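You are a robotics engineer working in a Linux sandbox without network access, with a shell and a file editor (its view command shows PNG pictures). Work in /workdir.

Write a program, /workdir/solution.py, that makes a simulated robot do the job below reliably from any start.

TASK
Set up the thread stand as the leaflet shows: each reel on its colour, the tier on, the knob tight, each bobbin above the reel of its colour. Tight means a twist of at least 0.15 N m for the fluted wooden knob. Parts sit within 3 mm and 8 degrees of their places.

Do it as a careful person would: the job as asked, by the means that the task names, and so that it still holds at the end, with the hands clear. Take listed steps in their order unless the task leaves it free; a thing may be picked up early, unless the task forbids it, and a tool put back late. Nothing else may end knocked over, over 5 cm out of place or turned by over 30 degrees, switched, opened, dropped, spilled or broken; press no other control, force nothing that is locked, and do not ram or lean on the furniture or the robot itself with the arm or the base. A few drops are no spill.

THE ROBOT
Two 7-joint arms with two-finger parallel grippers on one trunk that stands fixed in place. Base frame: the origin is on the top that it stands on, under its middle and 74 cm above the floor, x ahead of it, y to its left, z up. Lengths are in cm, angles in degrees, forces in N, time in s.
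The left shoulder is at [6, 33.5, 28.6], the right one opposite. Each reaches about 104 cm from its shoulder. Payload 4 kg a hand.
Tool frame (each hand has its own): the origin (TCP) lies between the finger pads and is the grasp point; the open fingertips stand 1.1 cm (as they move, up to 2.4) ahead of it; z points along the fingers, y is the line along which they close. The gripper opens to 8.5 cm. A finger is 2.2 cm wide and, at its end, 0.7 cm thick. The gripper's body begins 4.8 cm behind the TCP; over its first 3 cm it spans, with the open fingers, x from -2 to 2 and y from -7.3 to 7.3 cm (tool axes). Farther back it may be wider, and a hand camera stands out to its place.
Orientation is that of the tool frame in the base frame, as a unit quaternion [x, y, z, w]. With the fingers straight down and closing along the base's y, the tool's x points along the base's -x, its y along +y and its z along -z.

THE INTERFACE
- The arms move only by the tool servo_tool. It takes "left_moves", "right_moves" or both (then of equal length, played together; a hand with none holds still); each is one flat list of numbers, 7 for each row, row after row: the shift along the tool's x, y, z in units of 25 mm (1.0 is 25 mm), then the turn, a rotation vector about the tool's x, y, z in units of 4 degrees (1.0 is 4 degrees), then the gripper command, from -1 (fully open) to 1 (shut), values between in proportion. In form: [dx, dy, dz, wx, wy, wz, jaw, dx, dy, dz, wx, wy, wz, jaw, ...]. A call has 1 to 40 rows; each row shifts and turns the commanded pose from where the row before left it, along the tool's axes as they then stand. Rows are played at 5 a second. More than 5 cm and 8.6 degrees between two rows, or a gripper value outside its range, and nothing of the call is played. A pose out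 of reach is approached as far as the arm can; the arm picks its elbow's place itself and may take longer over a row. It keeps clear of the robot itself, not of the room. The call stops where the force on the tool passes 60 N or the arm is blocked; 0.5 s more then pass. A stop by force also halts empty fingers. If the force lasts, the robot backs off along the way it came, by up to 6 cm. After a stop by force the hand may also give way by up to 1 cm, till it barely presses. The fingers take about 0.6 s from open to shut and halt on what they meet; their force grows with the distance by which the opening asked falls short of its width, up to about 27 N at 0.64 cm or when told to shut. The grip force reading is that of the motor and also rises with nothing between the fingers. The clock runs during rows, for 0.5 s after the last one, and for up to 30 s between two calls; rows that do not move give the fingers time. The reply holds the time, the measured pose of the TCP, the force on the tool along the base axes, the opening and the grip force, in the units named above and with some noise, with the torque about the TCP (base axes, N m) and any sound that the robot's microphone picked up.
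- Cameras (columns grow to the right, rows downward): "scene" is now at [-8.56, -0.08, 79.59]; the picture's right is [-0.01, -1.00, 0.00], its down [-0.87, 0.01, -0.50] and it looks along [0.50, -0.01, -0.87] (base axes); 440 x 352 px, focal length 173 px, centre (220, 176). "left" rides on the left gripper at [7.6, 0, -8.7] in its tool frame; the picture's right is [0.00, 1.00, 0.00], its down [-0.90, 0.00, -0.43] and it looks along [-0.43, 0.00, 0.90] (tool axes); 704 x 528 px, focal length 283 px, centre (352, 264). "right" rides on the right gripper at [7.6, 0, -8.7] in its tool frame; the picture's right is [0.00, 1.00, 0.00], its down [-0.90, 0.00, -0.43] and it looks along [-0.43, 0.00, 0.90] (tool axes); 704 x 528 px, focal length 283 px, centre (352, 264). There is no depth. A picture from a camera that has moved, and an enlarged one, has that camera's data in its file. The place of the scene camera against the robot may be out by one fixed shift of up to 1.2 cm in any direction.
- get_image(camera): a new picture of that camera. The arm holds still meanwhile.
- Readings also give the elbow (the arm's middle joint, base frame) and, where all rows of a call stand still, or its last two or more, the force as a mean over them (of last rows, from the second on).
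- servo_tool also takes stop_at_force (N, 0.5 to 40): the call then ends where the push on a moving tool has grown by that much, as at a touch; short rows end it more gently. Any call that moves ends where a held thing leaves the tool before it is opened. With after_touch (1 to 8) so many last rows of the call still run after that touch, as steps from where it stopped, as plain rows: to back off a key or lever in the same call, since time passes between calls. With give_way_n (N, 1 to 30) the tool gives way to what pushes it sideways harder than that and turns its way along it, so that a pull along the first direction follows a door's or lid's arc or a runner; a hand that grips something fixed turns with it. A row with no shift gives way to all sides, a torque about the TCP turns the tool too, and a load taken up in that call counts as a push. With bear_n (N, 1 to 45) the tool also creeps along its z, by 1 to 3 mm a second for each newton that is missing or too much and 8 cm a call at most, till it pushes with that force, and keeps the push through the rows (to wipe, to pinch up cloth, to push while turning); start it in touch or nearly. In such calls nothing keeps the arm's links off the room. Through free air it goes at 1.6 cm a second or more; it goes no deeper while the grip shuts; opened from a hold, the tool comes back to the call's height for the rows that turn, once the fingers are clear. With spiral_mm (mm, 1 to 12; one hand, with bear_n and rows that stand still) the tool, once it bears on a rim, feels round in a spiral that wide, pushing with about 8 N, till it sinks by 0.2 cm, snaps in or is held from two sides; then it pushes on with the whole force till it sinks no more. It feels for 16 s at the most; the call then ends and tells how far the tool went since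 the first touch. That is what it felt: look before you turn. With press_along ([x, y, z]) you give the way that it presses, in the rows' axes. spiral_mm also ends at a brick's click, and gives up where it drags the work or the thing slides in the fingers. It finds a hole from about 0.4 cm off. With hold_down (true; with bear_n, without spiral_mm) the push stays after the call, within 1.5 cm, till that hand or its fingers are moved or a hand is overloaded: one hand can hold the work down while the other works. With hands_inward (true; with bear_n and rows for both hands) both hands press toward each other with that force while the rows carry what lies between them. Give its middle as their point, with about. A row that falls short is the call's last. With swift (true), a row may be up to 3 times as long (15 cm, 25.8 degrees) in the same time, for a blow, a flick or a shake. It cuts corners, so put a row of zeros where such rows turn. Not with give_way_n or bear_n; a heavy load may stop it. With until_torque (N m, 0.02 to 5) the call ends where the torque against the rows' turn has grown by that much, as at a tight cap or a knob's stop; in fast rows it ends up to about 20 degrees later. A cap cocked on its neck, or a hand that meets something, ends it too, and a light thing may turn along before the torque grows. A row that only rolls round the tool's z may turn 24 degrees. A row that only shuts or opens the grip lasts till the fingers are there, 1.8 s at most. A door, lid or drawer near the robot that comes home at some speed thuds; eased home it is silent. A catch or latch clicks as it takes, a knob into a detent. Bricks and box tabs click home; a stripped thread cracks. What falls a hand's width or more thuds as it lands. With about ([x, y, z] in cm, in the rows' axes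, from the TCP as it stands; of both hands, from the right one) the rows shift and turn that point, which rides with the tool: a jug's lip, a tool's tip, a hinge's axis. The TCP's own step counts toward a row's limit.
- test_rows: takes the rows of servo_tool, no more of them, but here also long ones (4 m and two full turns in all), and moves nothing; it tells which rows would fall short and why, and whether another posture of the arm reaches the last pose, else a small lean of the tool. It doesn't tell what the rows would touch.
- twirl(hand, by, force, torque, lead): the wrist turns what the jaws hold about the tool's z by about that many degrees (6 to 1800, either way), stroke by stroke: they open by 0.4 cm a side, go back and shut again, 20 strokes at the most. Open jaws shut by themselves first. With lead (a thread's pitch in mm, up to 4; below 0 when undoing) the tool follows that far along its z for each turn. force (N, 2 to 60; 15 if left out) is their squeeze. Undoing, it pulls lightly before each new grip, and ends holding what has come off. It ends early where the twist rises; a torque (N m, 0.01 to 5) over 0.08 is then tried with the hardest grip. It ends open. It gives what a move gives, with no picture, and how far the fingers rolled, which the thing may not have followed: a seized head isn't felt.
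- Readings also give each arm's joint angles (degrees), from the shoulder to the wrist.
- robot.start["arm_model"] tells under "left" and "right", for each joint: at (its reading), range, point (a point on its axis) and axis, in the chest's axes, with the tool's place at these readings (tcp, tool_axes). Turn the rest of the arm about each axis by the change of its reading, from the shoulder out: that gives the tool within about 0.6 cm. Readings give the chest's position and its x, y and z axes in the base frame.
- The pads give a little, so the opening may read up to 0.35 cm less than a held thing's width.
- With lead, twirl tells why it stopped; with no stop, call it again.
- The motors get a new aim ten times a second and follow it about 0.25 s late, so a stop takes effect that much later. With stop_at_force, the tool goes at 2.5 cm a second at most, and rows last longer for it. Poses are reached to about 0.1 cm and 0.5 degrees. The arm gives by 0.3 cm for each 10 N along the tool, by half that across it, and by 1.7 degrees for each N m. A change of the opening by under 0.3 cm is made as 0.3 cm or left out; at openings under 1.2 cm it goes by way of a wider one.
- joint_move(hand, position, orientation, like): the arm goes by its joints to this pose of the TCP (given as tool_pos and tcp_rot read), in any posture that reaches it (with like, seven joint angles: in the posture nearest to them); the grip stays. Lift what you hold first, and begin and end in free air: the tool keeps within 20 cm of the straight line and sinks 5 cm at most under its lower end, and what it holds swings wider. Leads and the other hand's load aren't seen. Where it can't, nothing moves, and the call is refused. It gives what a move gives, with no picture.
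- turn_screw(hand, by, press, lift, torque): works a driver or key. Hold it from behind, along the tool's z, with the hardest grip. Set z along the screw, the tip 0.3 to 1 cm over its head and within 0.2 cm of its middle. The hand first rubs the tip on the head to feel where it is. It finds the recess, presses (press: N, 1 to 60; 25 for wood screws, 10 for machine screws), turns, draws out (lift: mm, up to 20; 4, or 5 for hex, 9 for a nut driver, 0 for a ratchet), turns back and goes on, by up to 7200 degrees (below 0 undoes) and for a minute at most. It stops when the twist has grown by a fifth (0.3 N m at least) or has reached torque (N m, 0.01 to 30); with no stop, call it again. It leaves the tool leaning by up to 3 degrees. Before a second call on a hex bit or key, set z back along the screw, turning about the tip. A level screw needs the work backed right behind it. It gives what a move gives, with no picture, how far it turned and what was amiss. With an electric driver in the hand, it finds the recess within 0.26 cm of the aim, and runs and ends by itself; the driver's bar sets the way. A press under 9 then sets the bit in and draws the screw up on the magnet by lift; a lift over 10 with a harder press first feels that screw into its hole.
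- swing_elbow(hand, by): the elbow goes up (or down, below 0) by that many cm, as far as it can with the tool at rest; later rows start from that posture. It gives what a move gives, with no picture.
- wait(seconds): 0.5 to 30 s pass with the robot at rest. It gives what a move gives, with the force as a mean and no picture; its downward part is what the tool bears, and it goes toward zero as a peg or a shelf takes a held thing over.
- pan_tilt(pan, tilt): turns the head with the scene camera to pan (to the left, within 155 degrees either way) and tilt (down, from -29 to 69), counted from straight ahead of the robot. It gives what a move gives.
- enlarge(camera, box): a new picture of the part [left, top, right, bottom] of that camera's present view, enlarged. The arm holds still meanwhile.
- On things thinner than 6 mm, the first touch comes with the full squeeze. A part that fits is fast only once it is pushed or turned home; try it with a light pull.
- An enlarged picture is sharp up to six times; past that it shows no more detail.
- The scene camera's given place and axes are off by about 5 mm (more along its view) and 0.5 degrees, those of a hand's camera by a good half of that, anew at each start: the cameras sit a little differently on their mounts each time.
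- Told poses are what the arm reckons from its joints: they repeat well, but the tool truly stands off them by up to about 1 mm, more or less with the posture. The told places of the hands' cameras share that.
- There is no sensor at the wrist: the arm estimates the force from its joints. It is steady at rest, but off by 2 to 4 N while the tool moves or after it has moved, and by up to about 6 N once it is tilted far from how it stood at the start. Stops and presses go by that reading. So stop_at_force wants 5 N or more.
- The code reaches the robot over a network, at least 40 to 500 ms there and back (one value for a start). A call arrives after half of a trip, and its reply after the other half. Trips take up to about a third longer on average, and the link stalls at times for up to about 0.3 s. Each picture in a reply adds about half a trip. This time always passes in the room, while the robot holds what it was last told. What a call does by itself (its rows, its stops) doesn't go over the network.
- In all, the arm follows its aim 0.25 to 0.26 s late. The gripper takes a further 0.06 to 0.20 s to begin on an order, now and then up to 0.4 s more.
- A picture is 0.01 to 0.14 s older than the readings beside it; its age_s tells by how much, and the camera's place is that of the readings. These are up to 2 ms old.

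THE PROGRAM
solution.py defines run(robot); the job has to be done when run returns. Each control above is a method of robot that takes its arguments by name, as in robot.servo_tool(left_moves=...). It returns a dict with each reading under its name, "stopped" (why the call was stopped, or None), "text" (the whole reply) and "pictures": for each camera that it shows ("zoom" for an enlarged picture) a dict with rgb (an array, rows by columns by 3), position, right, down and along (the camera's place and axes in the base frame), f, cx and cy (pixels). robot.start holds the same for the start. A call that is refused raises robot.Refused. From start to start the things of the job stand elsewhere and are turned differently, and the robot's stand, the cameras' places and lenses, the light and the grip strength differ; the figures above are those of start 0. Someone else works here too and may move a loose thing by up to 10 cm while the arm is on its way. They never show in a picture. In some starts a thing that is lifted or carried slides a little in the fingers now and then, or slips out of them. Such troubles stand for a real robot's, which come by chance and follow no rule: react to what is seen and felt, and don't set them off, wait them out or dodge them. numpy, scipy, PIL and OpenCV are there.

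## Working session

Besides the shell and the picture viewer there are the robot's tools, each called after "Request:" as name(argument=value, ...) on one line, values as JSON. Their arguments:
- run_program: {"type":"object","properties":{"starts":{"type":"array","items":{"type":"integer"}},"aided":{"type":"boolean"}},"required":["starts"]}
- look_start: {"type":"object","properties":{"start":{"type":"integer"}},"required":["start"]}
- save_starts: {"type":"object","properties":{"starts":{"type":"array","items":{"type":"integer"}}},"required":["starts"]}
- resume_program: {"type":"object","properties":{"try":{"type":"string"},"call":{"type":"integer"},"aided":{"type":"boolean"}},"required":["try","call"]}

Start 0 reads:
time_s: 0.0
left_tool_pos: [42.15, 18.48, 36.99]
left_tcp_rot: [0.0, 1.0, 0.0, -0.001]
left_force: [0.0, 0.0, -0.1]
left_torque: [0.0, 0.0, 0.0]
left_gripper_width: 8.51
left_finger_force: 0.1
left_joint angles: [-3.3, 12.9, -32.4, 82.4, 6.9, 86.8, 151.2]
left_elbow: [15.01, 34.2, 69.69]
right_tool_pos: [47.82, -25.87, 30.39]
right_tcp_rot: [0.0, 1.0, 0.0, 0.0]
right_force: [0.0, 0.0, 0.0]
right_torque: [0.0, 0.01, 0.01]
right_gripper_width: 8.51
right_finger_force: 0.0
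right_joint angles: [-32.8, 31.1, -69.2, 86.1, 29.1, 82.8, 142.7]
right_elbow: [23.31, -45.32, 64.89]
chest position: [0.01, 0.0, 28.6]
chest axes: [[1.0, -0.0002, 0.0], [0.0002, 1.0, 0.0], [0.0, 0.0, 1.0]]
head pan, tilt: [-0.6, 60.0]
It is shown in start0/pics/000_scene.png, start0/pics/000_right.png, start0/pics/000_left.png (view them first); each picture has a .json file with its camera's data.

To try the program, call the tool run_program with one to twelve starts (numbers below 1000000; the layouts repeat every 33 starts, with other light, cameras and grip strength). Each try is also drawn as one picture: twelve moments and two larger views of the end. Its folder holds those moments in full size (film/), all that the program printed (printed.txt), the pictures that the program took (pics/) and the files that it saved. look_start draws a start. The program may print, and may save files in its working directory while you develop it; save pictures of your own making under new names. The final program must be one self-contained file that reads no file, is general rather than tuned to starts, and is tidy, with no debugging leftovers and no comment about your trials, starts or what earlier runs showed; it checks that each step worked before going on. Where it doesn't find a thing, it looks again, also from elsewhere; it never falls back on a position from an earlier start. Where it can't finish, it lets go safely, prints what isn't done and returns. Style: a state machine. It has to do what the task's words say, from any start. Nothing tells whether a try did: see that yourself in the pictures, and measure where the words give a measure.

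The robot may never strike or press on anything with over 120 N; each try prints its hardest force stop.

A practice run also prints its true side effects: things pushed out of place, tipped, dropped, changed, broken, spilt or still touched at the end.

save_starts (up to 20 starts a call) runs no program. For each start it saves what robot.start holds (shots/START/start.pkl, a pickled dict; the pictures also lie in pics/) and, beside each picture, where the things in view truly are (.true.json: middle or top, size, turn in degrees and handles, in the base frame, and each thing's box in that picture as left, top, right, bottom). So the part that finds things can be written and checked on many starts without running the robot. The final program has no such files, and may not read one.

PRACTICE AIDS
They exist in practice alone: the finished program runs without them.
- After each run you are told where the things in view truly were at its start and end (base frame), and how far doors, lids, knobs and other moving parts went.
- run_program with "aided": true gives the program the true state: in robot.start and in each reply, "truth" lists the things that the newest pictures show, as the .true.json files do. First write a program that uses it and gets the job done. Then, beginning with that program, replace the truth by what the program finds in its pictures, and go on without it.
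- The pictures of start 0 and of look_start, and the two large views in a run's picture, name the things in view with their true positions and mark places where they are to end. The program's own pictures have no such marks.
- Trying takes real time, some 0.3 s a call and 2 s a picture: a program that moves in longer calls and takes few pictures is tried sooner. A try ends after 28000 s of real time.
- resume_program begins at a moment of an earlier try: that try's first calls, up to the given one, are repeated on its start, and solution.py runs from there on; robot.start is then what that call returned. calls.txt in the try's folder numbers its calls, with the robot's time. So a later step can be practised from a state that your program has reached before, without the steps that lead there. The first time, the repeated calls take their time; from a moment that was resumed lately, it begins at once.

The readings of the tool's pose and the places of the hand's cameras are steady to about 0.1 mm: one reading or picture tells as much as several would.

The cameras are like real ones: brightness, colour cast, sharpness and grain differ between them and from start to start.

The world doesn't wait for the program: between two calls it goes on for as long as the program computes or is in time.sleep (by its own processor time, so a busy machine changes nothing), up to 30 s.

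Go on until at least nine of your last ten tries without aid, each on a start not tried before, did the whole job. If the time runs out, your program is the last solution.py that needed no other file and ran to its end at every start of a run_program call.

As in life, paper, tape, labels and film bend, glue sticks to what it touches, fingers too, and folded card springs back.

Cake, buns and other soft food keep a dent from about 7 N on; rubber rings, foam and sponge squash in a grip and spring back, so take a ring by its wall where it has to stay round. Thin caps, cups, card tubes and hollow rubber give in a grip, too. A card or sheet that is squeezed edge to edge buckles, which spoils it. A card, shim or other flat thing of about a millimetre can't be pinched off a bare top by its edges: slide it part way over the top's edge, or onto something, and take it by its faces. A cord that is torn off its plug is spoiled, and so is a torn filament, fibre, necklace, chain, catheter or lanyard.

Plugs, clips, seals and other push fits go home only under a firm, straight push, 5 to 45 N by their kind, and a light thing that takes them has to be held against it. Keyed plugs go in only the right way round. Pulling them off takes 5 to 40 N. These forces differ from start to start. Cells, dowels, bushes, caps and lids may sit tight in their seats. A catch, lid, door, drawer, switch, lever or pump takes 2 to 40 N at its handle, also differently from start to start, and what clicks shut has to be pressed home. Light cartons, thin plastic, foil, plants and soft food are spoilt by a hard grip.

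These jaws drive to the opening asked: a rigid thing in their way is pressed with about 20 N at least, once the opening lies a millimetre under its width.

```bash
cd /workdir; ls -laR . | head -50; cat start0/pics/*.json; nproc; free -g; python3 -c "import cv2, scipy, numpy; print(cv2.__version__, scipy.__version__, numpy.__version__)"
```

```text
.:
total 16
drwxr-xr-x  4 agent agent 4096 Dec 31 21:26 .
drwxr-xr-x 22 root  root  4096 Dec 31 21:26 ..
drwxr-xr-x  2 agent agent 4096 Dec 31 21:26 pics
drwxr-xr-x  3 agent agent 4096 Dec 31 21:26 start0

./pics:
total 8
drwxr-xr-x 2 agent agent 4096 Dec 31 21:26 .
drwxr-xr-x 4 agent agent 4096 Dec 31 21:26 ..

./start0:
total 12
drwxr-xr-x 3 agent agent 4096 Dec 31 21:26 .
drwxr-xr-x 4 agent agent 4096 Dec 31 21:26 ..
drwxr-xr-x 2 agent agent 4096 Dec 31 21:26 pics

./start0/pics:
total 1488
drwxr-xr-x 2 agent agent   4096 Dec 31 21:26 .
drwxr-xr-x 3 agent agent   4096 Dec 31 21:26 ..
-rw-r--r-- 1 agent agent    190 Jan  1  1970 000_left.json
-rw-r--r-- 1 agent agent 569352 Jan  1  1970 000_left.png
-rw-r--r-- 1 agent agent    191 Jan  1  1970 000_right.json
-rw-r--r-- 1 agent agent 640231 Jan  1  1970 000_right.png
-rw-r--r-- 1 agent agent    194 Jan  1  1970 000_scene.json
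-rw-r--r-- 1 agent agent 283993 Jan  1  1970 000_scene.png
{"position": [34.53, 18.46, 45.72], "right": [0.0002, 1.0, 0.0018], "down": [0.9033, -0.0009, 0.429], "along": [0.429, 0.0015, -0.9033], "f": 283.1, "cx": 352.0, "cy": 264.0, "age_s": 0.035}{"position": [40.2, -25.83, 39.11], "right": [0.0007, 1.0, 0.0015], "down": [0.9021, -0.0013, 0.4314], "along": [0.4314, 0.001, -0.9021], "f": 283.1, "cx": 352.0, "cy": 264.0, "age_s": 0.043}{"position": [-8.56, -0.08, 79.59], "right": [-0.0104, -0.9999, 0.0], "down": [-0.866, 0.009, -0.4999], "along": [0.4999, -0.0052, -0.8661], "f": 172.9, "cx": 220.0, "cy": 176.0, "age_s": 0.023}2
               total        used        free      shared  buff/cache   available
Mem:               3           0           3           0           0           3
Swap:              0           0           0
4.12.0 1.16.1 2.3.5
```

View /workdir/start0/pics/000_scene.png

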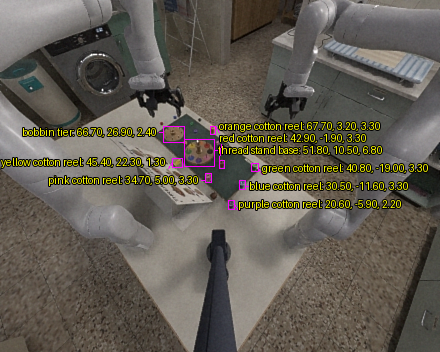

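View /workdir/start0/pics/000_right.png

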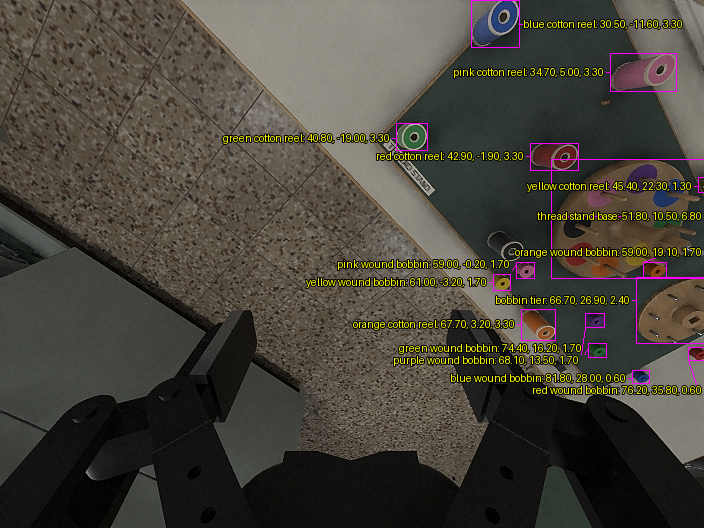

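View /workdir/start0/pics/000_left.png

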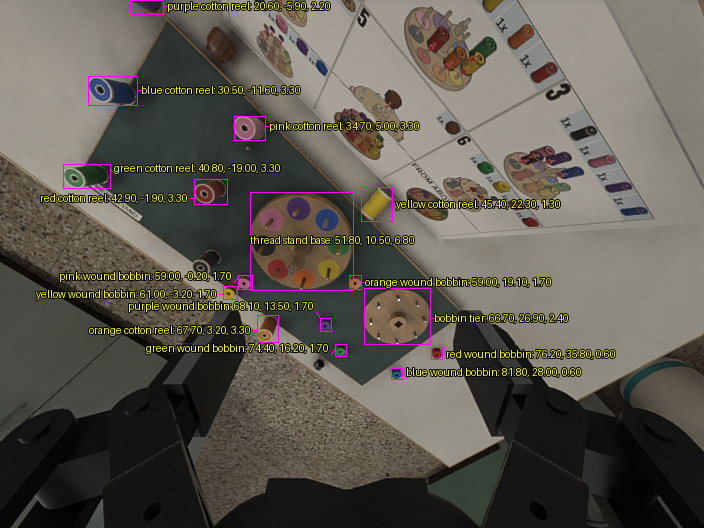

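Request:
save_starts(starts=[0,1,2,3,4,5,6,7,8,9,10,11,12,13,14,15,16,17,18,19])

```text
shots/0: start.pkl, pics/000_scene.true.json, pics/000_right.true.json, pics/000_left.true.json
shots/1: start.pkl, pics/000_scene.true.json, pics/000_right.true.json, pics/000_left.true.json
shots/2: start.pkl, pics/000_scene.true.json, pics/000_right.true.json, pics/000_left.true.json
shots/3: start.pkl, pics/000_scene.true.json, pics/000_right.true.json, pics/000_left.true.json
shots/4: start.pkl, pics/000_scene.true.json, pics/000_right.true.json, pics/000_left.true.json
shots/5: start.pkl, pics/000_scene.true.json, pics/000_right.true.json, pics/000_left.true.json
shots/6: start.pkl, pics/000_scene.true.json, pics/000_right.true.json, pics/000_left.true.json
shots/7: start.pkl, pics/000_scene.true.json, pics/000_right.true.json, pics/000_left.true.json
shots/8: start.pkl, pics/000_scene.true.json, pics/000_right.true.json, pics/000_left.true.json
shots/9: start.pkl, pics/000_scene.true.json, pics/000_right.true.json, pics/000_left.true.json
shots/10: start.pkl, pics/000_scene.true.json, pics/000_right.true.json, pics/000_left.true.json
shots/11: start.pkl, pics/000_scene.true.json, pics/000_right.true.json, pics/000_left.true.json
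shots/12: start.pkl, pics/000_scene.true.json, pics/000_right.true.json, pics/000_left.true.json
shots/13: start.pkl, pics/000_scene.true.json, pics/000_right.true.json, pics/000_left.true.json
shots/14: start.pkl, pics/000_scene.true.json, pics/000_right.true.json, pics/000_left.true.json
shots/15: start.pkl, pics/000_scene.true.json, pics/000_right.true.json, pics/000_left.true.json
shots/16: start.pkl, pics/000_scene.true.json, pics/000_right.true.json, pics/000_left.true.json
shots/17: start.pkl, pics/000_scene.true.json, pics/000_right.true.json, pics/000_left.true.json
shots/18: start.pkl, pics/000_scene.true.json, pics/000_right.true.json, pics/000_left.true.json
shots/19: start.pkl, pics/000_scene.true.json, pics/000_right.true.json, pics/000_left.true.json
```

Request:
look_start(start=1)

```text
time_s: 0.0
left_tool_pos: [35.75, 11.85, 40.3]
left_tcp_rot: [-0.001, 1.0, -0.001, 0.001]
left_force: [0.1, 0.5, -0.1]
left_torque: [-0.1, 0.03, 0.01]
left_gripper_width: 8.52
left_finger_force: 0.1
left_joint angles: [15.7, 8.0, -23.2, 80.9, 3.2, 91.5, 141.3]
left_elbow: [11.61, 32.01, 70.31]
right_tool_pos: [48.58, -24.32, 33.07]
right_tcp_rot: [0.0, 1.0, 0.0, 0.0]
right_force: [-0.1, 0.1, -0.3]
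right_torque: [-0.02, -0.02, 0.01]
right_gripper_width: 8.52
right_finger_force: 0.1
right_joint angles: [-22.3, 24.8, -52.5, 80.4, 19.6, 84.2, 150.5]
right_elbow: [21.6, -40.3, 67.0]
chest position: [0.0, 0.01, 28.55]
chest axes: [[1.0, 0.0004, 0.0], [-0.0004, 1.0, 0.0], [0.0, 0.0, 1.0]]
head pan, tilt: [-6.7, 65.4]
pictures: runs/002_start1/pics/000_scene.png, runs/002_start1/pics/000_right.png, runs/002_start1/pics/000_left.png
```

Request:
save_starts(starts=[20,21,22,23,24,25,26,27,28,29,30,31,32])

```text
shots/20: start.pkl, pics/000_scene.true.json, pics/000_right.true.json, pics/000_left.true.json
shots/21: start.pkl, pics/000_scene.true.json, pics/000_right.true.json, pics/000_left.true.json
shots/22: start.pkl, pics/000_scene.true.json, pics/000_right.true.json, pics/000_left.true.json
shots/23: start.pkl, pics/000_scene.true.json, pics/000_right.true.json, pics/000_left.true.json
shots/24: start.pkl, pics/000_scene.true.json, pics/000_right.true.json, pics/000_left.true.json
shots/25: start.pkl, pics/000_scene.true.json, pics/000_right.true.json, pics/000_left.true.json
shots/26: start.pkl, pics/000_scene.true.json, pics/000_right.true.json, pics/000_left.true.json
shots/27: start.pkl, pics/000_scene.true.json, pics/000_right.true.json, pics/000_left.true.json
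shots/28: start.pkl, pics/000_scene.true.json, pics/000_right.true.json, pics/000_left.true.json
shots/29: start.pkl, pics/000_scene.true.json, pics/000_right.true.json, pics/000_left.true.json
shots/30: start.pkl, pics/000_scene.true.json, pics/000_right.true.json, pics/000_left.true.json
shots/31: start.pkl, pics/000_scene.true.json, pics/000_right.true.json, pics/000_left.true.json
shots/32: start.pkl, pics/000_scene.true.json, pics/000_right.true.json, pics/000_left.true.json
```

```bash
cd /workdir; ls shots/0 shots/0/pics; cat shots/0/pics/000_left.true.json; echo; python3 -c "
import pickle
d=pickle.load(open('shots/0/start.pkl','rb'))
for k,v in d.items():
    if k=='pictures':
        for c,p in v.items(): print(c,{a:(b.shape if a=='rgb' else b) for a,b in p.items()})
    else: print(k,repr(v))
"
```

```text
shots/0:
pics
start.pkl

shots/0/pics:
000_left.json
000_left.png
000_left.true.json
000_right.json
000_right.png
000_right.true.json
000_scene.json
000_scene.png
000_scene.true.json
{"time_s": 0.0, "things": [{"name": "thread stand base", "centre": [51.8, 10.5, 6.8], "size": [16.6, 16.6, 11.3], "yaw": 45.0, "tilt": 0, "foot_top_z": [1.1, 12.4], "box": [250, 192, 353, 290]}, {"name": "bobbin tier", "centre": [66.7, 26.9, 2.4], "size": [12.4, 12.4, 2.5], "yaw": -133.0, "tilt": 0, "foot_top_z": [1.1, 3.6], "box": [364, 288, 430, 344]}, {"name": "red cotton reel", "centre": [42.9, -1.9, 3.3], "size": [2.7, 2.6, 4.4], "yaw": 45.0, "tilt": 0, "foot_top_z": [1.1, 5.5], "box": [194, 179, 227, 204]}, {"name": "red wound bobbin", "centre": [76.2, 35.8, 0.6], "size": [2.1, 2.0, 1.2], "yaw": 47.0, "tilt": 0, "foot_top_z": [0.0, 1.2], "box": [431, 347, 442, 359]}, {"name": "orange cotton reel", "centre": [67.7, 3.2, 3.3], "size": [2.7, 2.6, 4.4], "yaw": -23.0, "tilt":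 0, "foot_top_z": [1.1, 5.5], "box": [257, 315, 278, 342]}, {"name": "orange wound bobbin", "centre": [59.0, 19.1, 1.7], "size": [2.1, 2.0, 1.2], "yaw": 87.0, "tilt": 0, "foot_top_z": [1.1, 2.3], "box": [349, 275, 361, 289]}, {"name": "yellow cotton reel", "centre": [45.4, 22.3, 1.3], "size": [2.7, 2.6, 4.4], "yaw": -130.0, "tilt": 90, "foot_top_z": [0.0, 2.6], "box": [361, 187, 392, 221]}, {"name": "yellow wound bobbin", "centre": [61.0, -3.2, 1.7], "size": [2.1, 2.0, 1.2], "yaw": 153.0, "tilt": 0, "foot_top_z": [1.1, 2.3], "box": [223, 286, 237, 299]}, {"name": "green cotton reel", "centre": [40.8, -19.0, 3.3], "size": [2.7, 2.6, 4.4], "yaw": 149.0, "tilt": 0, "foot_top_z": [1.1, 5.5], "box": [63, 164, 110, 188]}, {"name": "green wound bobbin", "centre": [74.4, 16.2, 1.7], "size": [2.1, 2.0, 1.2], "yaw": 147.0, "tilt": 0, "foot_top_z": [1.1, 2.3], "box": [335, 344, 346, 356]}, {"name": "blue cotton reel", "centre": [30.5, -11.6, 3.3], "size": [2.7, 2.6, 4.4], "yaw": 36.0, "tilt": 0, "foot_top_z": [1.1, 5.5], "box": [88, 76, 137, 105]}, {"name": "blue wound bobbin", "centre": [81.8, 28.0, 0.6], "size": [2.1, 2.0, 1.2], "yaw": -18.0, "tilt": 180, "foot_top_z": [0.0, 1.2], "box": [391, 368, 402, 379]}, {"name": "purple cotton reel", "centre": [20.6, -5.9, 2.2], "size": [2.7, 2.6, 4.4], "yaw": -24.0, "tilt": 0, "foot_top_z": [0.0, 4.4], "box": [130, 0, 163, 14]}, {"name": "purple wound bobbin", "centre": [68.1, 13.5, 1.7], "size": [2.1, 2.0, 1.2], "yaw": -106.0, "tilt": 0, "foot_top_z": [1.1, 2.3], "box": [320, 318, 331, 331]}, {"name": "pink cotton reel", "centre": [34.7, 5.0, 3.3], "size": [2.7, 2.6, 4.4], "yaw": 101.0, "tilt": 0, "foot_top_z": [1.1, 5.5], "box": [234, 116, 265, 140]}, {"name": "pink wound bobbin", "centre": [59.0, -0.2, 1.7], "size": [2.1, 2.0, 1.2], "yaw":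 -136.0, "tilt": 0, "foot_top_z": [1.1, 2.3], "box": [238, 275, 252, 289]}]}
stopped None
text 'time_s: 0.0\nleft_tool_pos: [42.15, 18.48, 36.99]\nleft_tcp_rot: [0.0, 1.0, 0.0, -0.001]\nleft_force: [0.0, 0.0, -0.1]\nleft_torque: [0.0, 0.0, 0.0]\nleft_gripper_width: 8.51\nleft_finger_force: 0.1\nleft_joint angles: [-3.3, 12.9, -32.4, 82.4, 6.9, 86.8, 151.2]\nleft_elbow: [15.01, 34.2, 69.69]\nright_tool_pos: [47.82, -25.87, 30.39]\nright_tcp_rot: [0.0, 1.0, 0.0, 0.0]\nright_force: [0.0, 0.0, 0.0]\nright_torque: [0.0, 0.01, 0.01]\nright_gripper_width: 8.51\nright_finger_force: 0.0\nright_joint angles: [-32.8, 31.1, -69.2, 86.1, 29.1, 82.8, 142.7]\nright_elbow: [23.31, -45.32, 64.89]\nchest position: [0.01, 0.0, 28.6]\nchest axes: [[1.0, -0.0002, 0.0], [0.0002, 1.0, 0.0], [0.0, 0.0, 1.0]]\nhead pan, tilt: [-0.6, 60.0]'
time_s 0.0
left_tool_pos [42.15, 18.48, 36.99]
left_tcp_rot [0.0, 1.0, 0.0, -0.001]
left_force [0.0, 0.0, -0.1]
left_torque [0.0, 0.0, 0.0]
left_gripper_width 8.51
left_finger_force 0.1
left_joint angles [-3.3, 12.9, -32.4, 82.4, 6.9, 86.8, 151.2]
left_elbow [15.01, 34.2, 69.69]
right_tool_pos [47.82, -25.87, 30.39]
right_tcp_rot [0.0, 1.0, 0.0, 0.0]
right_force [0.0, 0.0, 0.0]
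right_torque [0.0, 0.01, 0.01]
right_gripper_width 8.51
right_finger_force 0.0
right_joint angles [-32.8, 31.1, -69.2, 86.1, 29.1, 82.8, 142.7]
right_elbow [23.31, -45.32, 64.89]
chest position [0.01, 0.0, 28.6]
chest axes [[1.0, -0.0002, 0.0], [0.0002, 1.0, 0.0], [0.0, 0.0, 1.0]]
head pan, tilt [-0.6, 60.0]
scene {'position': array([-8.56, -0.08, 79.59]), 'right': array([-0.0104, -0.9999,  0.    ]), 'down': array([-0.866 ,  0.009 , -0.4999]), 'along': array([ 0.4999, -0.0052, -0.8661]), 'f': 172.9, 'cx': 220.0, 'cy': 176.0, 'age_s': 0.023, 'rgb': (352, 440, 3)}
right {'position': array([ 40.2 , -25.83,  39.11]), 'right': array([7.0e-04, 1.0e+00, 1.5e-03]), 'down': array([ 0.9021, -0.0013,  0.4314]), 'along': array([ 0.4314,  0.001 , -0.9021]), 'f': 283.1, 'cx': 352.0, 'cy': 264.0, 'age_s': 0.043, 'rgb': (528, 704, 3)}
left {'position': array([34.53, 18.46, 45.72]), 'right': array([2.0e-04, 1.0e+00, 1.8e-03]), 'down': array([ 9.033e-01, -9.000e-04,  4.290e-01]), 'along': array([ 0.429 ,  0.0015, -0.9033]), 'f': 283.1, 'cx': 352.0, 'cy': 264.0, 'age_s': 0.035, 'rgb': (528, 704, 3)}
arm_model {'left': {'at': [-3.29, 12.88, -32.35, 82.4, 6.85, 86.8, 151.16], 'range': [[-175.0, 175.0], [-126.0, 126.0], [-175.0, 175.0], [2.0, 145.0], [-175.0, 175.0], [-117.0, 117.0], [-175.0, 175.0]], 'point': [[6.0, 33.0, -12.83], [5.97, 33.54, 0.0], [10.61, 34.44, 20.51], [14.99, 34.15, 41.1], [32.92, 23.57, 39.97], [42.18, 18.46, 39.36], [42.15, 18.46, 22.62]], 'axis': [[0.0, 0.0, -1.0], [-0.0574, 0.9984, 0.0], [0.2225, 0.0128, 0.9749], [0.4724, 0.8733, -0.1193], [0.8748, -0.4811, -0.0576], [0.4819, 0.8763, -0.0001], [-0.0017, 0.0008, -1.0]], 'slides': [False, False, False, False, False, False, False], 'tcp': [42.12, 18.47, 8.41], 'tool_axes': [[-1.0, -0.0006, 0.0017], [-0.0006, 1.0, 0.0008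], [-0.0017, 0.0008, -1.0]]}, 'right': {'at': [-32.77, 31.06, -69.24, 86.08, 29.08, 82.82, 142.7], 'range': [[-175.0, 175.0], [-126.0, 126.0], [-175.0, 175.0], [2.0, 145.0], [-175.0, 175.0], [-117.0, 117.0], [-175.0, 175.0]], 'point': [[6.0, -33.0, -12.83], [5.71, -33.45, 0.0], [14.49, -39.86, 18.03], [23.31, -45.27, 36.36], [39.46, -32.28, 34.08], [47.81, -25.89, 32.77], [47.81, -25.87, 16.02]], 'axis': [[0.0, 0.0, 1.0], [0.5413, 0.8408, 0.0], [-0.4338, 0.2793, -0.8566], [-0.4816, 0.7317, 0.4824], [-0.7894, -0.6012, 0.1239], [-0.6059, 0.7956, 0.0001], [-0.0008, -0.0007, 1.0]], 'slides': [False, False, False, False, False, False, False], 'tcp': [47.82, -25.86, 1.82], 'tool_axes': [[-1.0, 0.0002, -0.0008], [0.0002, 1.0, 0.0007], [0.0008, 0.0007, -1.0]]}}
```

View /workdir/runs/002_start1/pics/000_left.png

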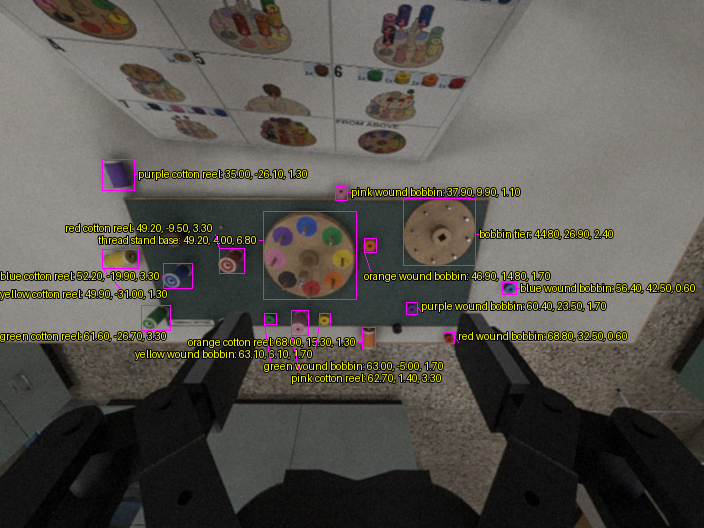

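```bash
cd /workdir; cat > /tmp/tab.py <<'E'
import json,pickle
for s in range(33):
    T={}
    for c in ['scene','left','right']:
        for t in json.load(open(f'shots/{s}/pics/000_{c}.true.json'))['things']:
            T[t['name']]=t
    d=pickle.load(open(f'shots/{s}/start.pkl','rb'))
    print('---',s,len(T),d['left_tool_pos'],d['right_tool_pos'],d['chest position'],d['head pan, tilt'])
    if s<6:
      for n,t in T.items():
        print('   ',n,t['centre'],t['size'],t['yaw'],t['tilt'],t['foot_top_z'],{k:v for k,v in t.items() if k not in('name','centre','size','yaw','tilt','foot_top_z','box')})
    else:
      for n,t in T.items():
        if 'cotton' not in n and 'wound' not in n: print('   ',n,t['centre'],t['size'],t['yaw'],t['tilt'],t['foot_top_z'])
      print('    tilted:',[(n.split()[0]+n.split()[-1][0],t['tilt']) for n,t in T.items() if t['tilt'] not in(0,180)])
E
python3 /tmp/tab.py
```

```text
--- 0 16 [42.15, 18.48, 36.99] [47.82, -25.87, 30.39] [0.01, 0.0, 28.6] [-0.6, 60.0]
    thread stand base [51.8, 10.5, 6.8] [16.6, 16.6, 11.3] 45.0 0 [1.1, 12.4] {}
    bobbin tier [66.7, 26.9, 2.4] [12.4, 12.4, 2.5] -133.0 0 [1.1, 3.6] {}
    red cotton reel [42.9, -1.9, 3.3] [2.7, 2.6, 4.4] 45.0 0 [1.1, 5.5] {}
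    red wound bobbin [76.2, 35.8, 0.6] [2.1, 2.0, 1.2] 47.0 0 [0.0, 1.2] {}
    orange cotton reel [67.7, 3.2, 3.3] [2.7, 2.6, 4.4] -23.0 0 [1.1, 5.5] {}
    orange wound bobbin [59.0, 19.1, 1.7] [2.1, 2.0, 1.2] 87.0 0 [1.1, 2.3] {}
    yellow cotton reel [45.4, 22.3, 1.3] [2.7, 2.6, 4.4] -130.0 90 [0.0, 2.6] {}
    yellow wound bobbin [61.0, -3.2, 1.7] [2.1, 2.0, 1.2] 153.0 0 [1.1, 2.3] {}
    green cotton reel [40.8, -19.0, 3.3] [2.7, 2.6, 4.4] 149.0 0 [1.1, 5.5] {}
    green wound bobbin [74.4, 16.2, 1.7] [2.1, 2.0, 1.2] 147.0 0 [1.1, 2.3] {}
    blue cotton reel [30.5, -11.6, 3.3] [2.7, 2.6, 4.4] 36.0 0 [1.1, 5.5] {}
    blue wound bobbin [81.8, 28.0, 0.6] [2.1, 2.0, 1.2] -18.0 180 [0.0, 1.2] {}
    purple cotton reel [20.6, -5.9, 2.2] [2.7, 2.6, 4.4] -24.0 0 [0.0, 4.4] {}
    purple wound bobbin [68.1, 13.5, 1.7] [2.1, 2.0, 1.2] -106.0 0 [1.1, 2.3] {}
    pink cotton reel [34.7, 5.0, 3.3] [2.7, 2.6, 4.4] 101.0 0 [1.1, 5.5] {}
    pink wound bobbin [59.0, -0.2, 1.7] [2.1, 2.0, 1.2] -136.0 0 [1.1, 2.3] {}
--- 1 16 [35.75, 11.85, 40.3] [48.58, -24.32, 33.07] [0.0, 0.01, 28.55] [-6.7, 65.4]
    thread stand base [49.2, 4.0, 6.8] [16.6, 16.6, 11.3] 90.0 0 [1.1, 12.4] {}
    bobbin tier [44.8, 26.9, 2.4] [12.4, 12.4, 2.5] -53.0 0 [1.1, 3.6] {}
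    red cotton reel [49.2, -9.5, 3.3] [2.7, 2.6, 4.4] -75.0 0 [1.1, 5.5] {}
    red wound bobbin [68.8, 32.5, 0.6] [2.1, 2.0, 1.2] 92.0 180 [0.0, 1.2] {}
    orange cotton reel [68.0, 15.3, 1.3] [2.7, 2.6, 4.4] -89.0 90 [-0.6, 3.2] {}
    orange wound bobbin [46.9, 14.8, 1.7] [2.1, 2.0, 1.2] -4.0 0 [1.1, 2.3] {}
    yellow cotton reel [49.9, -31.0, 1.3] [2.7, 2.6, 4.4] 12.0 90 [-0.4, 3.0] {}
    yellow wound bobbin [63.1, 6.1, 1.7] [2.1, 2.0, 1.2] 28.0 0 [1.1, 2.3] {}
    green cotton reel [61.6, -26.7, 3.3] [2.7, 2.6, 4.4] -162.0 0 [1.1, 5.5] {}
    green wound bobbin [63.0, -5.0, 1.7] [2.1, 2.0, 1.2] -27.0 0 [1.1, 2.3] {}
    blue cotton reel [52.2, -19.9, 3.3] [2.7, 2.6, 4.4] 41.0 0 [1.1, 5.5] {}
    blue wound bobbin [56.4, 42.5, 0.6] [2.1, 2.0, 1.2] -2.0 0 [0.0, 1.2] {}
    purple cotton reel [35.0, -26.1, 1.3] [2.7, 2.6, 4.4] 93.0 90 [0.0, 2.6] {}
    purple wound bobbin [60.4, 23.5, 1.7] [2.1, 2.0, 1.2] -32.0 0 [1.1, 2.3] {}
    pink cotton reel [62.7, 1.4, 3.3] [2.7, 2.6, 4.4] 77.0 0 [1.1, 5.5] {}
    pink wound bobbin [37.9, 9.9, 1.1] [2.1, 2.0, 1.2] 48.0 43 [-0.3, 2.5] {}
--- 2 16 [45.8, -3.62, 38.04] [38.69, -44.8, 34.53] [0.01, 0.01, 28.57] [-5.8, 52.4]
    thread stand base [49.2, -6.0, 6.8] [16.6, 16.6, 11.3] 90.0 0 [1.1, 12.4] {}
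    bobbin tier [46.4, 14.5, 2.4] [12.4, 12.4, 2.5] 90.0 0 [1.1, 3.6] {}
    red cotton reel [50.3, -19.3, 3.3] [2.7, 2.6, 4.4] 162.0 0 [1.1, 5.5] {}
    red wound bobbin [62.7, 32.9, 0.6] [2.1, 2.0, 1.2] -52.0 0 [0.0, 1.2] {}
    orange cotton reel [65.0, -15.3, 3.3] [2.7, 2.6, 4.4] 151.0 0 [1.1, 5.5] {}
    orange wound bobbin [57.9, 17.4, 1.7] [2.1, 2.0, 1.2] -33.0 0 [1.1, 2.3] {}
    yellow cotton reel [35.8, -26.8, 1.3] [2.7, 2.6, 4.4] 86.0 90 [0.0, 2.6] {}
    yellow wound bobbin [62.0, -9.9, 1.7] [2.1, 2.0, 1.2] -70.0 0 [1.1, 2.3] {}
    green cotton reel [64.9, -35.9, 3.3] [2.7, 2.6, 4.4] -174.0 0 [1.1, 5.5] {}
    green wound bobbin [55.2, 11.5, 1.7] [2.1, 2.0, 1.2] -70.0 0 [1.1, 2.3] {}
    blue cotton reel [54.6, -32.6, 3.3] [2.7, 2.6, 4.4] -45.0 0 [1.1, 5.5] {}
    blue wound bobbin [48.7, 29.3, 0.6] [2.1, 2.0, 1.2] 65.0 0 [0.0, 1.2] {}
    purple cotton reel [41.5, -40.3, 2.2] [2.7, 2.6, 4.4] -97.0 0 [0.0, 4.4] {}
    purple wound bobbin [61.9, -5.5, 1.7] [2.1, 2.0, 1.2] 100.0 0 [1.1, 2.3] {}
    pink cotton reel [58.2, -23.9, 3.3] [2.7, 2.6, 4.4] 24.0 0 [1.1, 5.5] {}
    pink wound bobbin [66.5, 11.4, 1.1] [2.1, 2.0, 1.2] -26.0 46 [-0.2, 2.5] {}
--- 3 16 [44.26, 12.59, 26.26] [47.23, -26.98, 32.15] [0.01, 0.01, 28.6] [4.6, 55.1]
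    thread stand base [51.9, 8.0, 6.8] [16.6, 16.6, 11.3] 9.0 0 [1.1, 12.4] {}
    bobbin tier [46.4, 29.5, 2.4] [12.4, 12.4, 2.5] 90.0 0 [1.1, 3.6] {}
    red cotton reel [47.8, -5.7, 3.3] [2.7, 2.6, 4.4] 111.0 0 [1.1, 5.5] {}
    red wound bobbin [65.7, 48.3, 0.6] [2.1, 2.0, 1.2] -46.0 0 [0.0, 1.2] {}
    orange cotton reel [63.9, -16.6, 3.3] [2.7, 2.6, 4.4] 81.0 0 [1.1, 5.5] {}
    orange wound bobbin [57.6, 22.7, 1.7] [2.1, 2.0, 1.2] 160.0 0 [1.1, 2.3] {}
    yellow cotton reel [54.8, -13.7, 3.3] [2.7, 2.6, 4.4] 30.0 0 [1.1, 5.5] {}
    yellow wound bobbin [49.7, -11.9, 1.7] [2.1, 2.0, 1.2] -69.0 0 [1.1, 2.3] {}
    green cotton reel [67.2, -24.1, 1.3] [2.7, 2.6, 4.4] 37.0 90 [-0.4, 3.0] {}
    green wound bobbin [64.3, 11.3, 1.7] [2.1, 2.0, 1.2] 151.0 0 [1.1, 2.3] {}
    blue cotton reel [54.1, -19.8, 3.3] [2.7, 2.6, 4.4] -22.0 0 [1.1, 5.5] {}
    blue wound bobbin [49.4, 39.4, 1.7] [2.1, 2.0, 1.2] 19.0 0 [1.1, 2.3] {}
    purple cotton reel [43.7, -26.6, 2.2] [2.7, 2.6, 4.4] 38.0 0 [0.0, 4.4] {}
    purple wound bobbin [66.5, 23.5, 1.1] [2.1, 2.0, 1.2] -84.0 45 [-0.1, 2.3] {}
    pink cotton reel [64.6, -11.3, 3.3] [2.7, 2.6, 4.4] -130.0 0 [1.1, 5.5] {}
    pink wound bobbin [36.0, 2.8, 0.6] [2.1, 2.0, 1.2] 67.0 180 [0.0, 1.2] {}
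--- 4 16 [37.75, 26.17, 38.51] [49.89, -33.55, 24.48] [-0.01, 0.01, 28.57] [27.9, 55.0]
    thread stand base [49.2, 24.0, 6.8] [16.6, 16.6, 11.3] 90.0 0 [1.1, 12.4] {}
    bobbin tier [46.4, 44.5, 2.4] [12.4, 12.4, 2.5] 90.0 0 [1.1, 3.6] {}
    red cotton reel [48.6, 12.7, 3.3] [2.7, 2.6, 4.4] 73.0 0 [1.1, 5.5] {}
    red wound bobbin [51.1, 62.2, 0.6] [2.1, 2.0, 1.2] -99.0 0 [0.0, 1.2] {}
    orange cotton reel [58.5, 12.5, 3.3] [2.7, 2.6, 4.4] -163.0 0 [1.1, 5.5] {}
    orange wound bobbin [63.7, 20.7, 1.7] [2.1, 2.0, 1.2] -179.0 0 [1.1, 2.3] {}
    yellow cotton reel [40.9, 2.0, 3.3] [2.7, 2.6, 4.4] -84.0 0 [1.1, 5.5] {}
    yellow wound bobbin [38.9, 35.6, 1.7] [2.1, 2.0, 1.2] 89.0 0 [1.1, 2.3] {}
    green cotton reel [63.7, -2.7, 3.3] [2.7, 2.6, 4.4] -107.0 0 [1.1, 5.5] {}
    green wound bobbin [60.2, 30.2, 1.7] [2.1, 2.0, 1.2] 74.0 0 [1.1, 2.3] {}
    blue cotton reel [52.8, -4.1, 3.3] [2.7, 2.6, 4.4] 108.0 0 [1.1, 5.5] {}
    blue wound bobbin [58.0, 52.9, 1.7] [2.1, 2.0, 1.2] 58.0 0 [1.1, 2.3] {}
    purple cotton reel [35.7, -4.3, 2.2] [2.7, 2.6, 4.4] 95.0 0 [0.0, 4.4] {}
    purple wound bobbin [64.2, 27.2, 1.7] [2.1, 2.0, 1.2] 103.0 0 [1.1, 2.3] {}
    pink cotton reel [45.9, 3.5, 3.3] [2.7, 2.6, 4.4] -95.0 0 [1.1, 5.5] {}
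    pink wound bobbin [62.1, 38.1, 1.7] [2.1, 2.0, 1.2] 136.0 0 [1.1, 2.3] {}
--- 5 16 [44.22, 12.73, 26.18] [45.93, -29.13, 35.52] [-0.01, 0.02, 28.58] [8.6, 52.7]
    thread stand base [49.5, 9.9, 6.8] [16.6, 16.6, 11.3] 126.0 0 [1.1, 12.4] {}
    bobbin tier [64.3, 26.9, 2.4] [12.4, 12.4, 2.5] 45.0 0 [1.1, 3.6] {}
    red cotton reel [42.9, -1.9, 3.3] [2.7, 2.6, 4.4] 45.0 0 [1.1, 5.5] {}
    red wound bobbin [81.6, 23.6, 1.7] [2.1, 2.0, 1.2] -105.0 0 [1.1, 2.3] {}
    orange cotton reel [71.3, 8.0, 3.3] [2.7, 2.6, 4.4] 152.0 0 [1.1, 5.5] {}
    orange wound bobbin [78.8, 19.1, 1.7] [2.1, 2.0, 1.2] 108.0 0 [1.1, 2.3] {}
    yellow cotton reel [28.4, 1.3, 3.3] [2.7, 2.6, 4.4] -95.0 0 [1.1, 5.5] {}
    yellow wound bobbin [53.4, 23.8, 1.7] [2.1, 2.0, 1.2] 76.0 0 [1.1, 2.3] {}
    green cotton reel [42.7, -19.4, 3.3] [2.7, 2.6, 4.4] 43.0 0 [1.1, 5.5] {}
    green wound bobbin [63.4, 5.6, 1.7] [2.1, 2.0, 1.2] -81.0 0 [1.1, 2.3] {}
    blue cotton reel [35.1, -12.4, 3.3] [2.7, 2.6, 4.4] -28.0 0 [1.1, 5.5] {}
    blue wound bobbin [83.5, 31.9, 0.6] [2.1, 2.0, 1.2] -157.0 0 [0.0, 1.2] {}
    purple cotton reel [21.3, -11.1, 2.2] [2.7, 2.6, 4.4] 69.0 0 [0.0, 4.4] {}
    purple wound bobbin [62.1, -0.7, 1.7] [2.1, 2.0, 1.2] 104.0 0 [1.1, 2.3] {}
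    pink cotton reel [35.9, 2.6, 3.3] [2.7, 2.6, 4.4] 59.0 0 [1.1, 5.5] {}
    pink wound bobbin [70.4, 1.5, 0.6] [2.1, 2.0, 1.2] -90.0 180 [0.0, 1.2] {}
--- 6 16 [34.22, 15.4, 40.18] [48.7, -24.03, 32.8] [0.01, -0.0, 28.57] [0.4, 56.3]
    thread stand base [51.8, 10.5, 6.8] [16.6, 16.6, 11.3] 45.0 0 [1.1, 12.4]
    bobbin tier [66.3, 19.4, 2.4] [12.4, 12.4, 2.5] -132.0 0 [1.1, 3.6]
    tilted: [('oranger', 90), ('greenb', 90)]
--- 7 16 [45.97, -1.0, 38.55] [49.2, -42.56, 31.02] [0.01, 0.0, 28.58] [-2.1, 53.9]
    thread stand base [49.2, -6.0, 6.8] [16.6, 16.6, 11.3] 90.0 0 [1.1, 12.4]
    bobbin tier [46.4, 14.5, 2.4] [12.4, 12.4, 2.5] 90.0 0 [1.1, 3.6]
    tilted: [('oranger', 90)]
--- 8 16 [44.7, 10.63, 30.2] [46.73, -27.73, 32.83] [-0.01, -0.01, 28.58] [7.6, 51.7]
    thread stand base [49.2, 9.0, 6.8] [16.6, 16.6, 11.3] 90.0 0 [1.1, 12.4]
    bobbin tier [44.4, 30.9, 2.4] [12.4, 12.4, 2.5] -109.0 0 [1.1, 3.6]
    tilted: [('yellowb', 43), ('greenr', 90), ('purpler', 90)]
--- 9 16 [45.69, 5.08, 37.45] [39.51, -23.47, 36.87] [0.01, -0.0, 28.58] [3.0, 53.5]
    thread stand base [49.2, 4.0, 6.8] [16.6, 16.6, 11.3] 90.0 0 [1.1, 12.4]
    bobbin tier [46.4, 24.5, 2.4] [12.4, 12.4, 2.5] 90.0 0 [1.1, 3.6]
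    tilted: [('purpleb', 42)]
--- 10 16 [45.68, -4.74, 36.91] [39.54, -48.71, 39.07] [-0.01, 0.0, 28.6] [6.6, 45.2]
    thread stand base [49.2, -6.0, 6.8] [16.6, 16.6, 11.3] 90.0 0 [1.1, 12.4]
    bobbin tier [43.4, 18.7, 2.4] [12.4, 12.4, 2.5] -70.0 0 [1.1, 3.6]
    tilted: [('greenr', 90), ('purpler', 90), ('pinkb', 90)]
--- 11 16 [54.32, 2.38, 33.38] [35.34, -29.48, 36.75] [0.01, -0.02, 28.58] [-3.7, 58.7]
    thread stand base [44.7, 3.4, 6.8] [16.6, 16.6, 11.3] 45.0 0 [1.1, 12.4]
    bobbin tier [57.2, 19.9, 2.4] [12.4, 12.4, 2.5] 45.0 0 [1.1, 3.6]
    tilted: []
--- 12 16 [41.69, 19.3, 37.49] [49.9, -33.51, 24.46] [0.02, 0.0, 28.59] [7.2, 54.0]
    thread stand base [49.2, 14.0, 6.8] [16.6, 16.6, 11.3] 90.0 0 [1.1, 12.4]
    bobbin tier [46.4, 34.5, 2.4] [12.4, 12.4, 2.5] 90.0 0 [1.1, 3.6]
    tilted: []
--- 13 16 [36.41, 9.43, 33.64] [36.94, -27.44, 33.22] [0.0, 0.01, 28.58] [0.2, 54.2]
    thread stand base [48.8, 1.6, 6.8] [16.6, 16.6, 11.3] 6.0 0 [1.1, 12.4]
    bobbin tier [44.2, 26.8, 2.4] [12.4, 12.4, 2.5] -166.0 0 [1.1, 3.6]
    tilted: []
--- 14 16 [42.03, 18.53, 35.16] [42.06, -18.62, 35.46] [-0.0, 0.02, 28.57] [24.4, 62.4]
    thread stand base [49.6, 13.4, 6.8] [16.6, 16.6, 11.3] 92.0 0 [1.1, 12.4]
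    bobbin tier [44.2, 31.2, 2.4] [12.4, 12.4, 2.5] -74.0 0 [1.1, 3.6]
    tilted: [('greenb', 46)]
--- 15 16 [36.08, 10.44, 39.58] [49.91, -33.57, 24.44] [0.01, 0.01, 28.59] [9.8, 55.0]
    thread stand base [51.8, 10.5, 6.8] [16.6, 16.6, 11.3] 45.0 0 [1.1, 12.4]
    bobbin tier [62.2, 29.1, 2.4] [12.4, 12.4, 2.5] 139.0 0 [1.1, 3.6]
    tilted: [('redb', 90)]
--- 16 16 [36.55, 8.99, 37.68] [47.92, -25.65, 34.33] [0.0, -0.01, 28.59] [9.1, 54.7]
    thread stand base [49.2, 9.0, 6.8] [16.6, 16.6, 11.3] 90.0 0 [1.1, 12.4]
    bobbin tier [43.2, 30.7, 2.4] [12.4, 12.4, 2.5] -99.0 0 [1.1, 3.6]
    tilted: [('redb', 39), ('orangeb', 90), ('yellowb', 90), ('greenr', 90), ('purpler', 90)]
--- 17 16 [45.28, 8.06, 34.2] [45.75, -29.35, 33.18] [0.01, -0.0, 28.58] [0.1, 56.0]
    thread stand base [46.1, -4.8, 6.8] [16.6, 16.6, 11.3] 135.0 0 [1.1, 12.4]
    bobbin tier [29.6, 7.7, 2.4] [12.4, 12.4, 2.5] 135.0 0 [1.1, 3.6]
    tilted: [('yellowr', 90), ('yellowb', 90)]
--- 18 16 [45.78, -4.53, 36.45] [48.12, -57.89, 27.46] [0.01, -0.01, 28.59] [-11.2, 48.2]
    thread stand base [63.9, -18.1, 6.8] [16.6, 16.6, 11.3] -180.0 0 [1.1, 12.4]
    bobbin tier [83.9, -13.9, 2.4] [12.4, 12.4, 2.5] -91.0 0 [1.1, 3.6]
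    tilted: [('purpler', 90), ('pinkr', 90)]
--- 19 16 [36.51, 9.15, 34.63] [49.93, -33.56, 34.72] [-0.0, -0.0, 28.57] [8.8, 53.6]
    thread stand base [49.2, 14.0, 6.8] [16.6, 16.6, 11.3] 90.0 0 [1.1, 12.4]
    bobbin tier [46.2, 38.4, 2.4] [12.4, 12.4, 2.5] -120.0 0 [1.1, 3.6]
    tilted: [('oranger', 90), ('greenr', 90), ('pinkb', 90)]
--- 20 16 [36.07, 10.76, 35.85] [49.91, -33.54, 24.41] [0.01, -0.01, 28.59] [10.9, 60.6]
    thread stand base [49.2, 9.0, 6.8] [16.6, 16.6, 11.3] 90.0 0 [1.1, 12.4]
    bobbin tier [44.1, 34.1, 2.4] [12.4, 12.4, 2.5] -126.0 0 [1.1, 3.6]
    tilted: [('yellowb', 90)]
--- 21 16 [36.15, 10.36, 38.71] [40.58, -21.62, 37.27] [0.0, -0.01, 28.58] [11.5, 66.0]
    thread stand base [44.2, 9.0, 6.8] [16.6, 16.6, 11.3] 90.0 0 [1.1, 12.4]
    bobbin tier [41.4, 29.5, 2.4] [12.4, 12.4, 2.5] 90.0 0 [1.1, 3.6]
    tilted: [('oranger', 79), ('purpler', 90)]
--- 22 16 [45.24, 8.2, 31.53] [49.5, -51.58, 27.48] [0.0, 0.01, 28.57] [1.2, 59.7]
    thread stand base [47.4, -1.8, 6.8] [16.6, 16.6, 11.3] -139.0 0 [1.1, 12.4]
    bobbin tier [54.3, 19.0, 2.4] [12.4, 12.4, 2.5] 94.0 0 [1.1, 3.6]
    tilted: [('yellowr', 90), ('blueb', 90), ('purpler', 90)]
--- 23 16 [45.92, -0.92, 37.87] [33.61, -31.39, 38.88] [0.02, -0.01, 28.57] [-9.0, 53.8]
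    thread stand base [49.2, -6.0, 6.8] [16.6, 16.6, 11.3] 90.0 0 [1.1, 12.4]
    bobbin tier [44.2, 12.8, 2.4] [12.4, 12.4, 2.5] 54.0 0 [1.1, 3.6]
    tilted: [('yellowb', 90), ('greenr', 90)]
--- 24 16 [44.6, 11.06, 32.59] [38.08, -25.83, 38.83] [-0.0, 0.01, 28.6] [5.8, 54.6]
    thread stand base [49.2, 4.0, 6.8] [16.6, 16.6, 11.3] 90.0 0 [1.1, 12.4]
    bobbin tier [46.4, 24.5, 2.4] [12.4, 12.4, 2.5] 90.0 0 [1.1, 3.6]
    tilted: [('yellowb', 45)]
--- 25 16 [41.94, 18.87, 30.22] [35.23, -13.11, 39.86] [-0.01, 0.01, 28.59] [1.3, 54.5]
    thread stand base [51.8, 10.5, 6.8] [16.6, 16.6, 11.3] 45.0 0 [1.1, 12.4]
    bobbin tier [64.3, 26.9, 2.4] [12.4, 12.4, 2.5] 45.0 0 [1.1, 3.6]
    tilted: [('redb', 47), ('orangeb', 51)]
--- 26 16 [45.89, 2.95, 36.18] [50.98, -44.22, 31.13] [0.0, -0.01, 28.58] [-1.9, 40.9]
    thread stand base [49.2, -6.0, 6.8] [16.6, 16.6, 11.3] 90.0 0 [1.1, 12.4]
    bobbin tier [46.4, 14.5, 2.4] [12.4, 12.4, 2.5] 90.0 0 [1.1, 3.6]
    tilted: [('oranger', 90), ('yellowb', 47), ('greenr', 90), ('blueb', 45), ('purpler', 90)]
--- 27 16 [45.9, 2.02, 38.76] [49.8, -45.98, 31.9] [-0.02, 0.01, 28.57] [-27.3, 59.1]
    thread stand base [64.0, -19.2, 6.8] [16.6, 16.6, 11.3] 0.0 0 [1.1, 12.4]
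    bobbin tier [85.7, -15.6, 2.4] [12.4, 12.4, 2.5] -42.0 0 [1.1, 3.6]
    tilted: [('orangeb', 43), ('pinkb', 90)]
--- 28 16 [45.69, -5.07, 38.78] [40.8, -47.58, 36.53] [0.0, 0.0, 28.58] [-2.5, 54.8]
    thread stand base [49.2, -6.0, 6.8] [16.6, 16.6, 11.3] 90.0 0 [1.1, 12.4]
    bobbin tier [46.4, 10.2, 2.4] [12.4, 12.4, 2.5] 178.0 0 [1.1, 3.6]
    tilted: [('orangeb', 90), ('yellowr', 90), ('greenr', 90)]
--- 29 16 [57.78, 6.48, 25.82] [43.19, -33.0, 32.05] [-0.01, 0.0, 28.58] [4.4, 50.4]
    thread stand base [47.8, 1.5, 6.8] [16.6, 16.6, 11.3] 99.0 0 [1.1, 12.4]
    bobbin tier [46.8, 20.4, 2.4] [12.4, 12.4, 2.5] 175.0 0 [1.1, 3.6]
    tilted: [('greenr', 90)]
--- 30 16 [42.62, 17.24, 35.93] [49.9, -33.57, 24.43] [0.01, -0.01, 28.57] [7.2, 60.9]
    thread stand base [49.2, 14.0, 6.8] [16.6, 16.6, 11.3] 90.0 0 [1.1, 12.4]
    bobbin tier [45.4, 31.7, 2.4] [12.4, 12.4, 2.5] 114.0 0 [1.1, 3.6]
    tilted: [('greenr', 90), ('blueb', 41), ('purpleb', 46)]
--- 31 16 [32.64, 55.57, 37.46] [41.99, -18.76, 31.81] [-0.01, 0.01, 28.59] [-8.6, 55.5]
    thread stand base [51.8, 10.5, 6.8] [16.6, 16.6, 11.3] 45.0 0 [1.1, 12.4]
    bobbin tier [64.3, 26.9, 2.4] [12.4, 12.4, 2.5] 45.0 0 [1.1, 3.6]
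    tilted: [('greenr', 90)]
--- 32 16 [44.91, 9.9, 30.94] [41.02, -20.83, 35.56] [0.02, 0.0, 28.58] [1.0, 56.5]
    thread stand base [42.9, 9.8, 6.8] [16.6, 16.6, 11.3] 91.0 0 [1.1, 12.4]
    bobbin tier [37.5, 29.3, 2.4] [12.4, 12.4, 2.5] 177.0 0 [1.1, 3.6]
    tilted: [('pinkb', 90)]
```

```bash
cd /workdir; mkdir -p v; cat > /tmp/m.py <<'E'
import cv2,numpy as np
for k,ss in enumerate([range(0,12),range(12,24),range(24,33)]):
    ims=[cv2.imread(f'shots/{s}/pics/000_scene.png') for s in ss]
    for i,s in zip(ims,ss): cv2.putText(i,str(s),(5,25),0,0.9,(0,255,255),2)
    while len(ims)<12: ims.append(ims[0]*0)
    cv2.imwrite(f'v/scenes{k}.png',np.vstack([np.hstack(ims[i*4:i*4+4]) for i in range(3)]))
E
python3 /tmp/m.py
```

```text
(no output)
```

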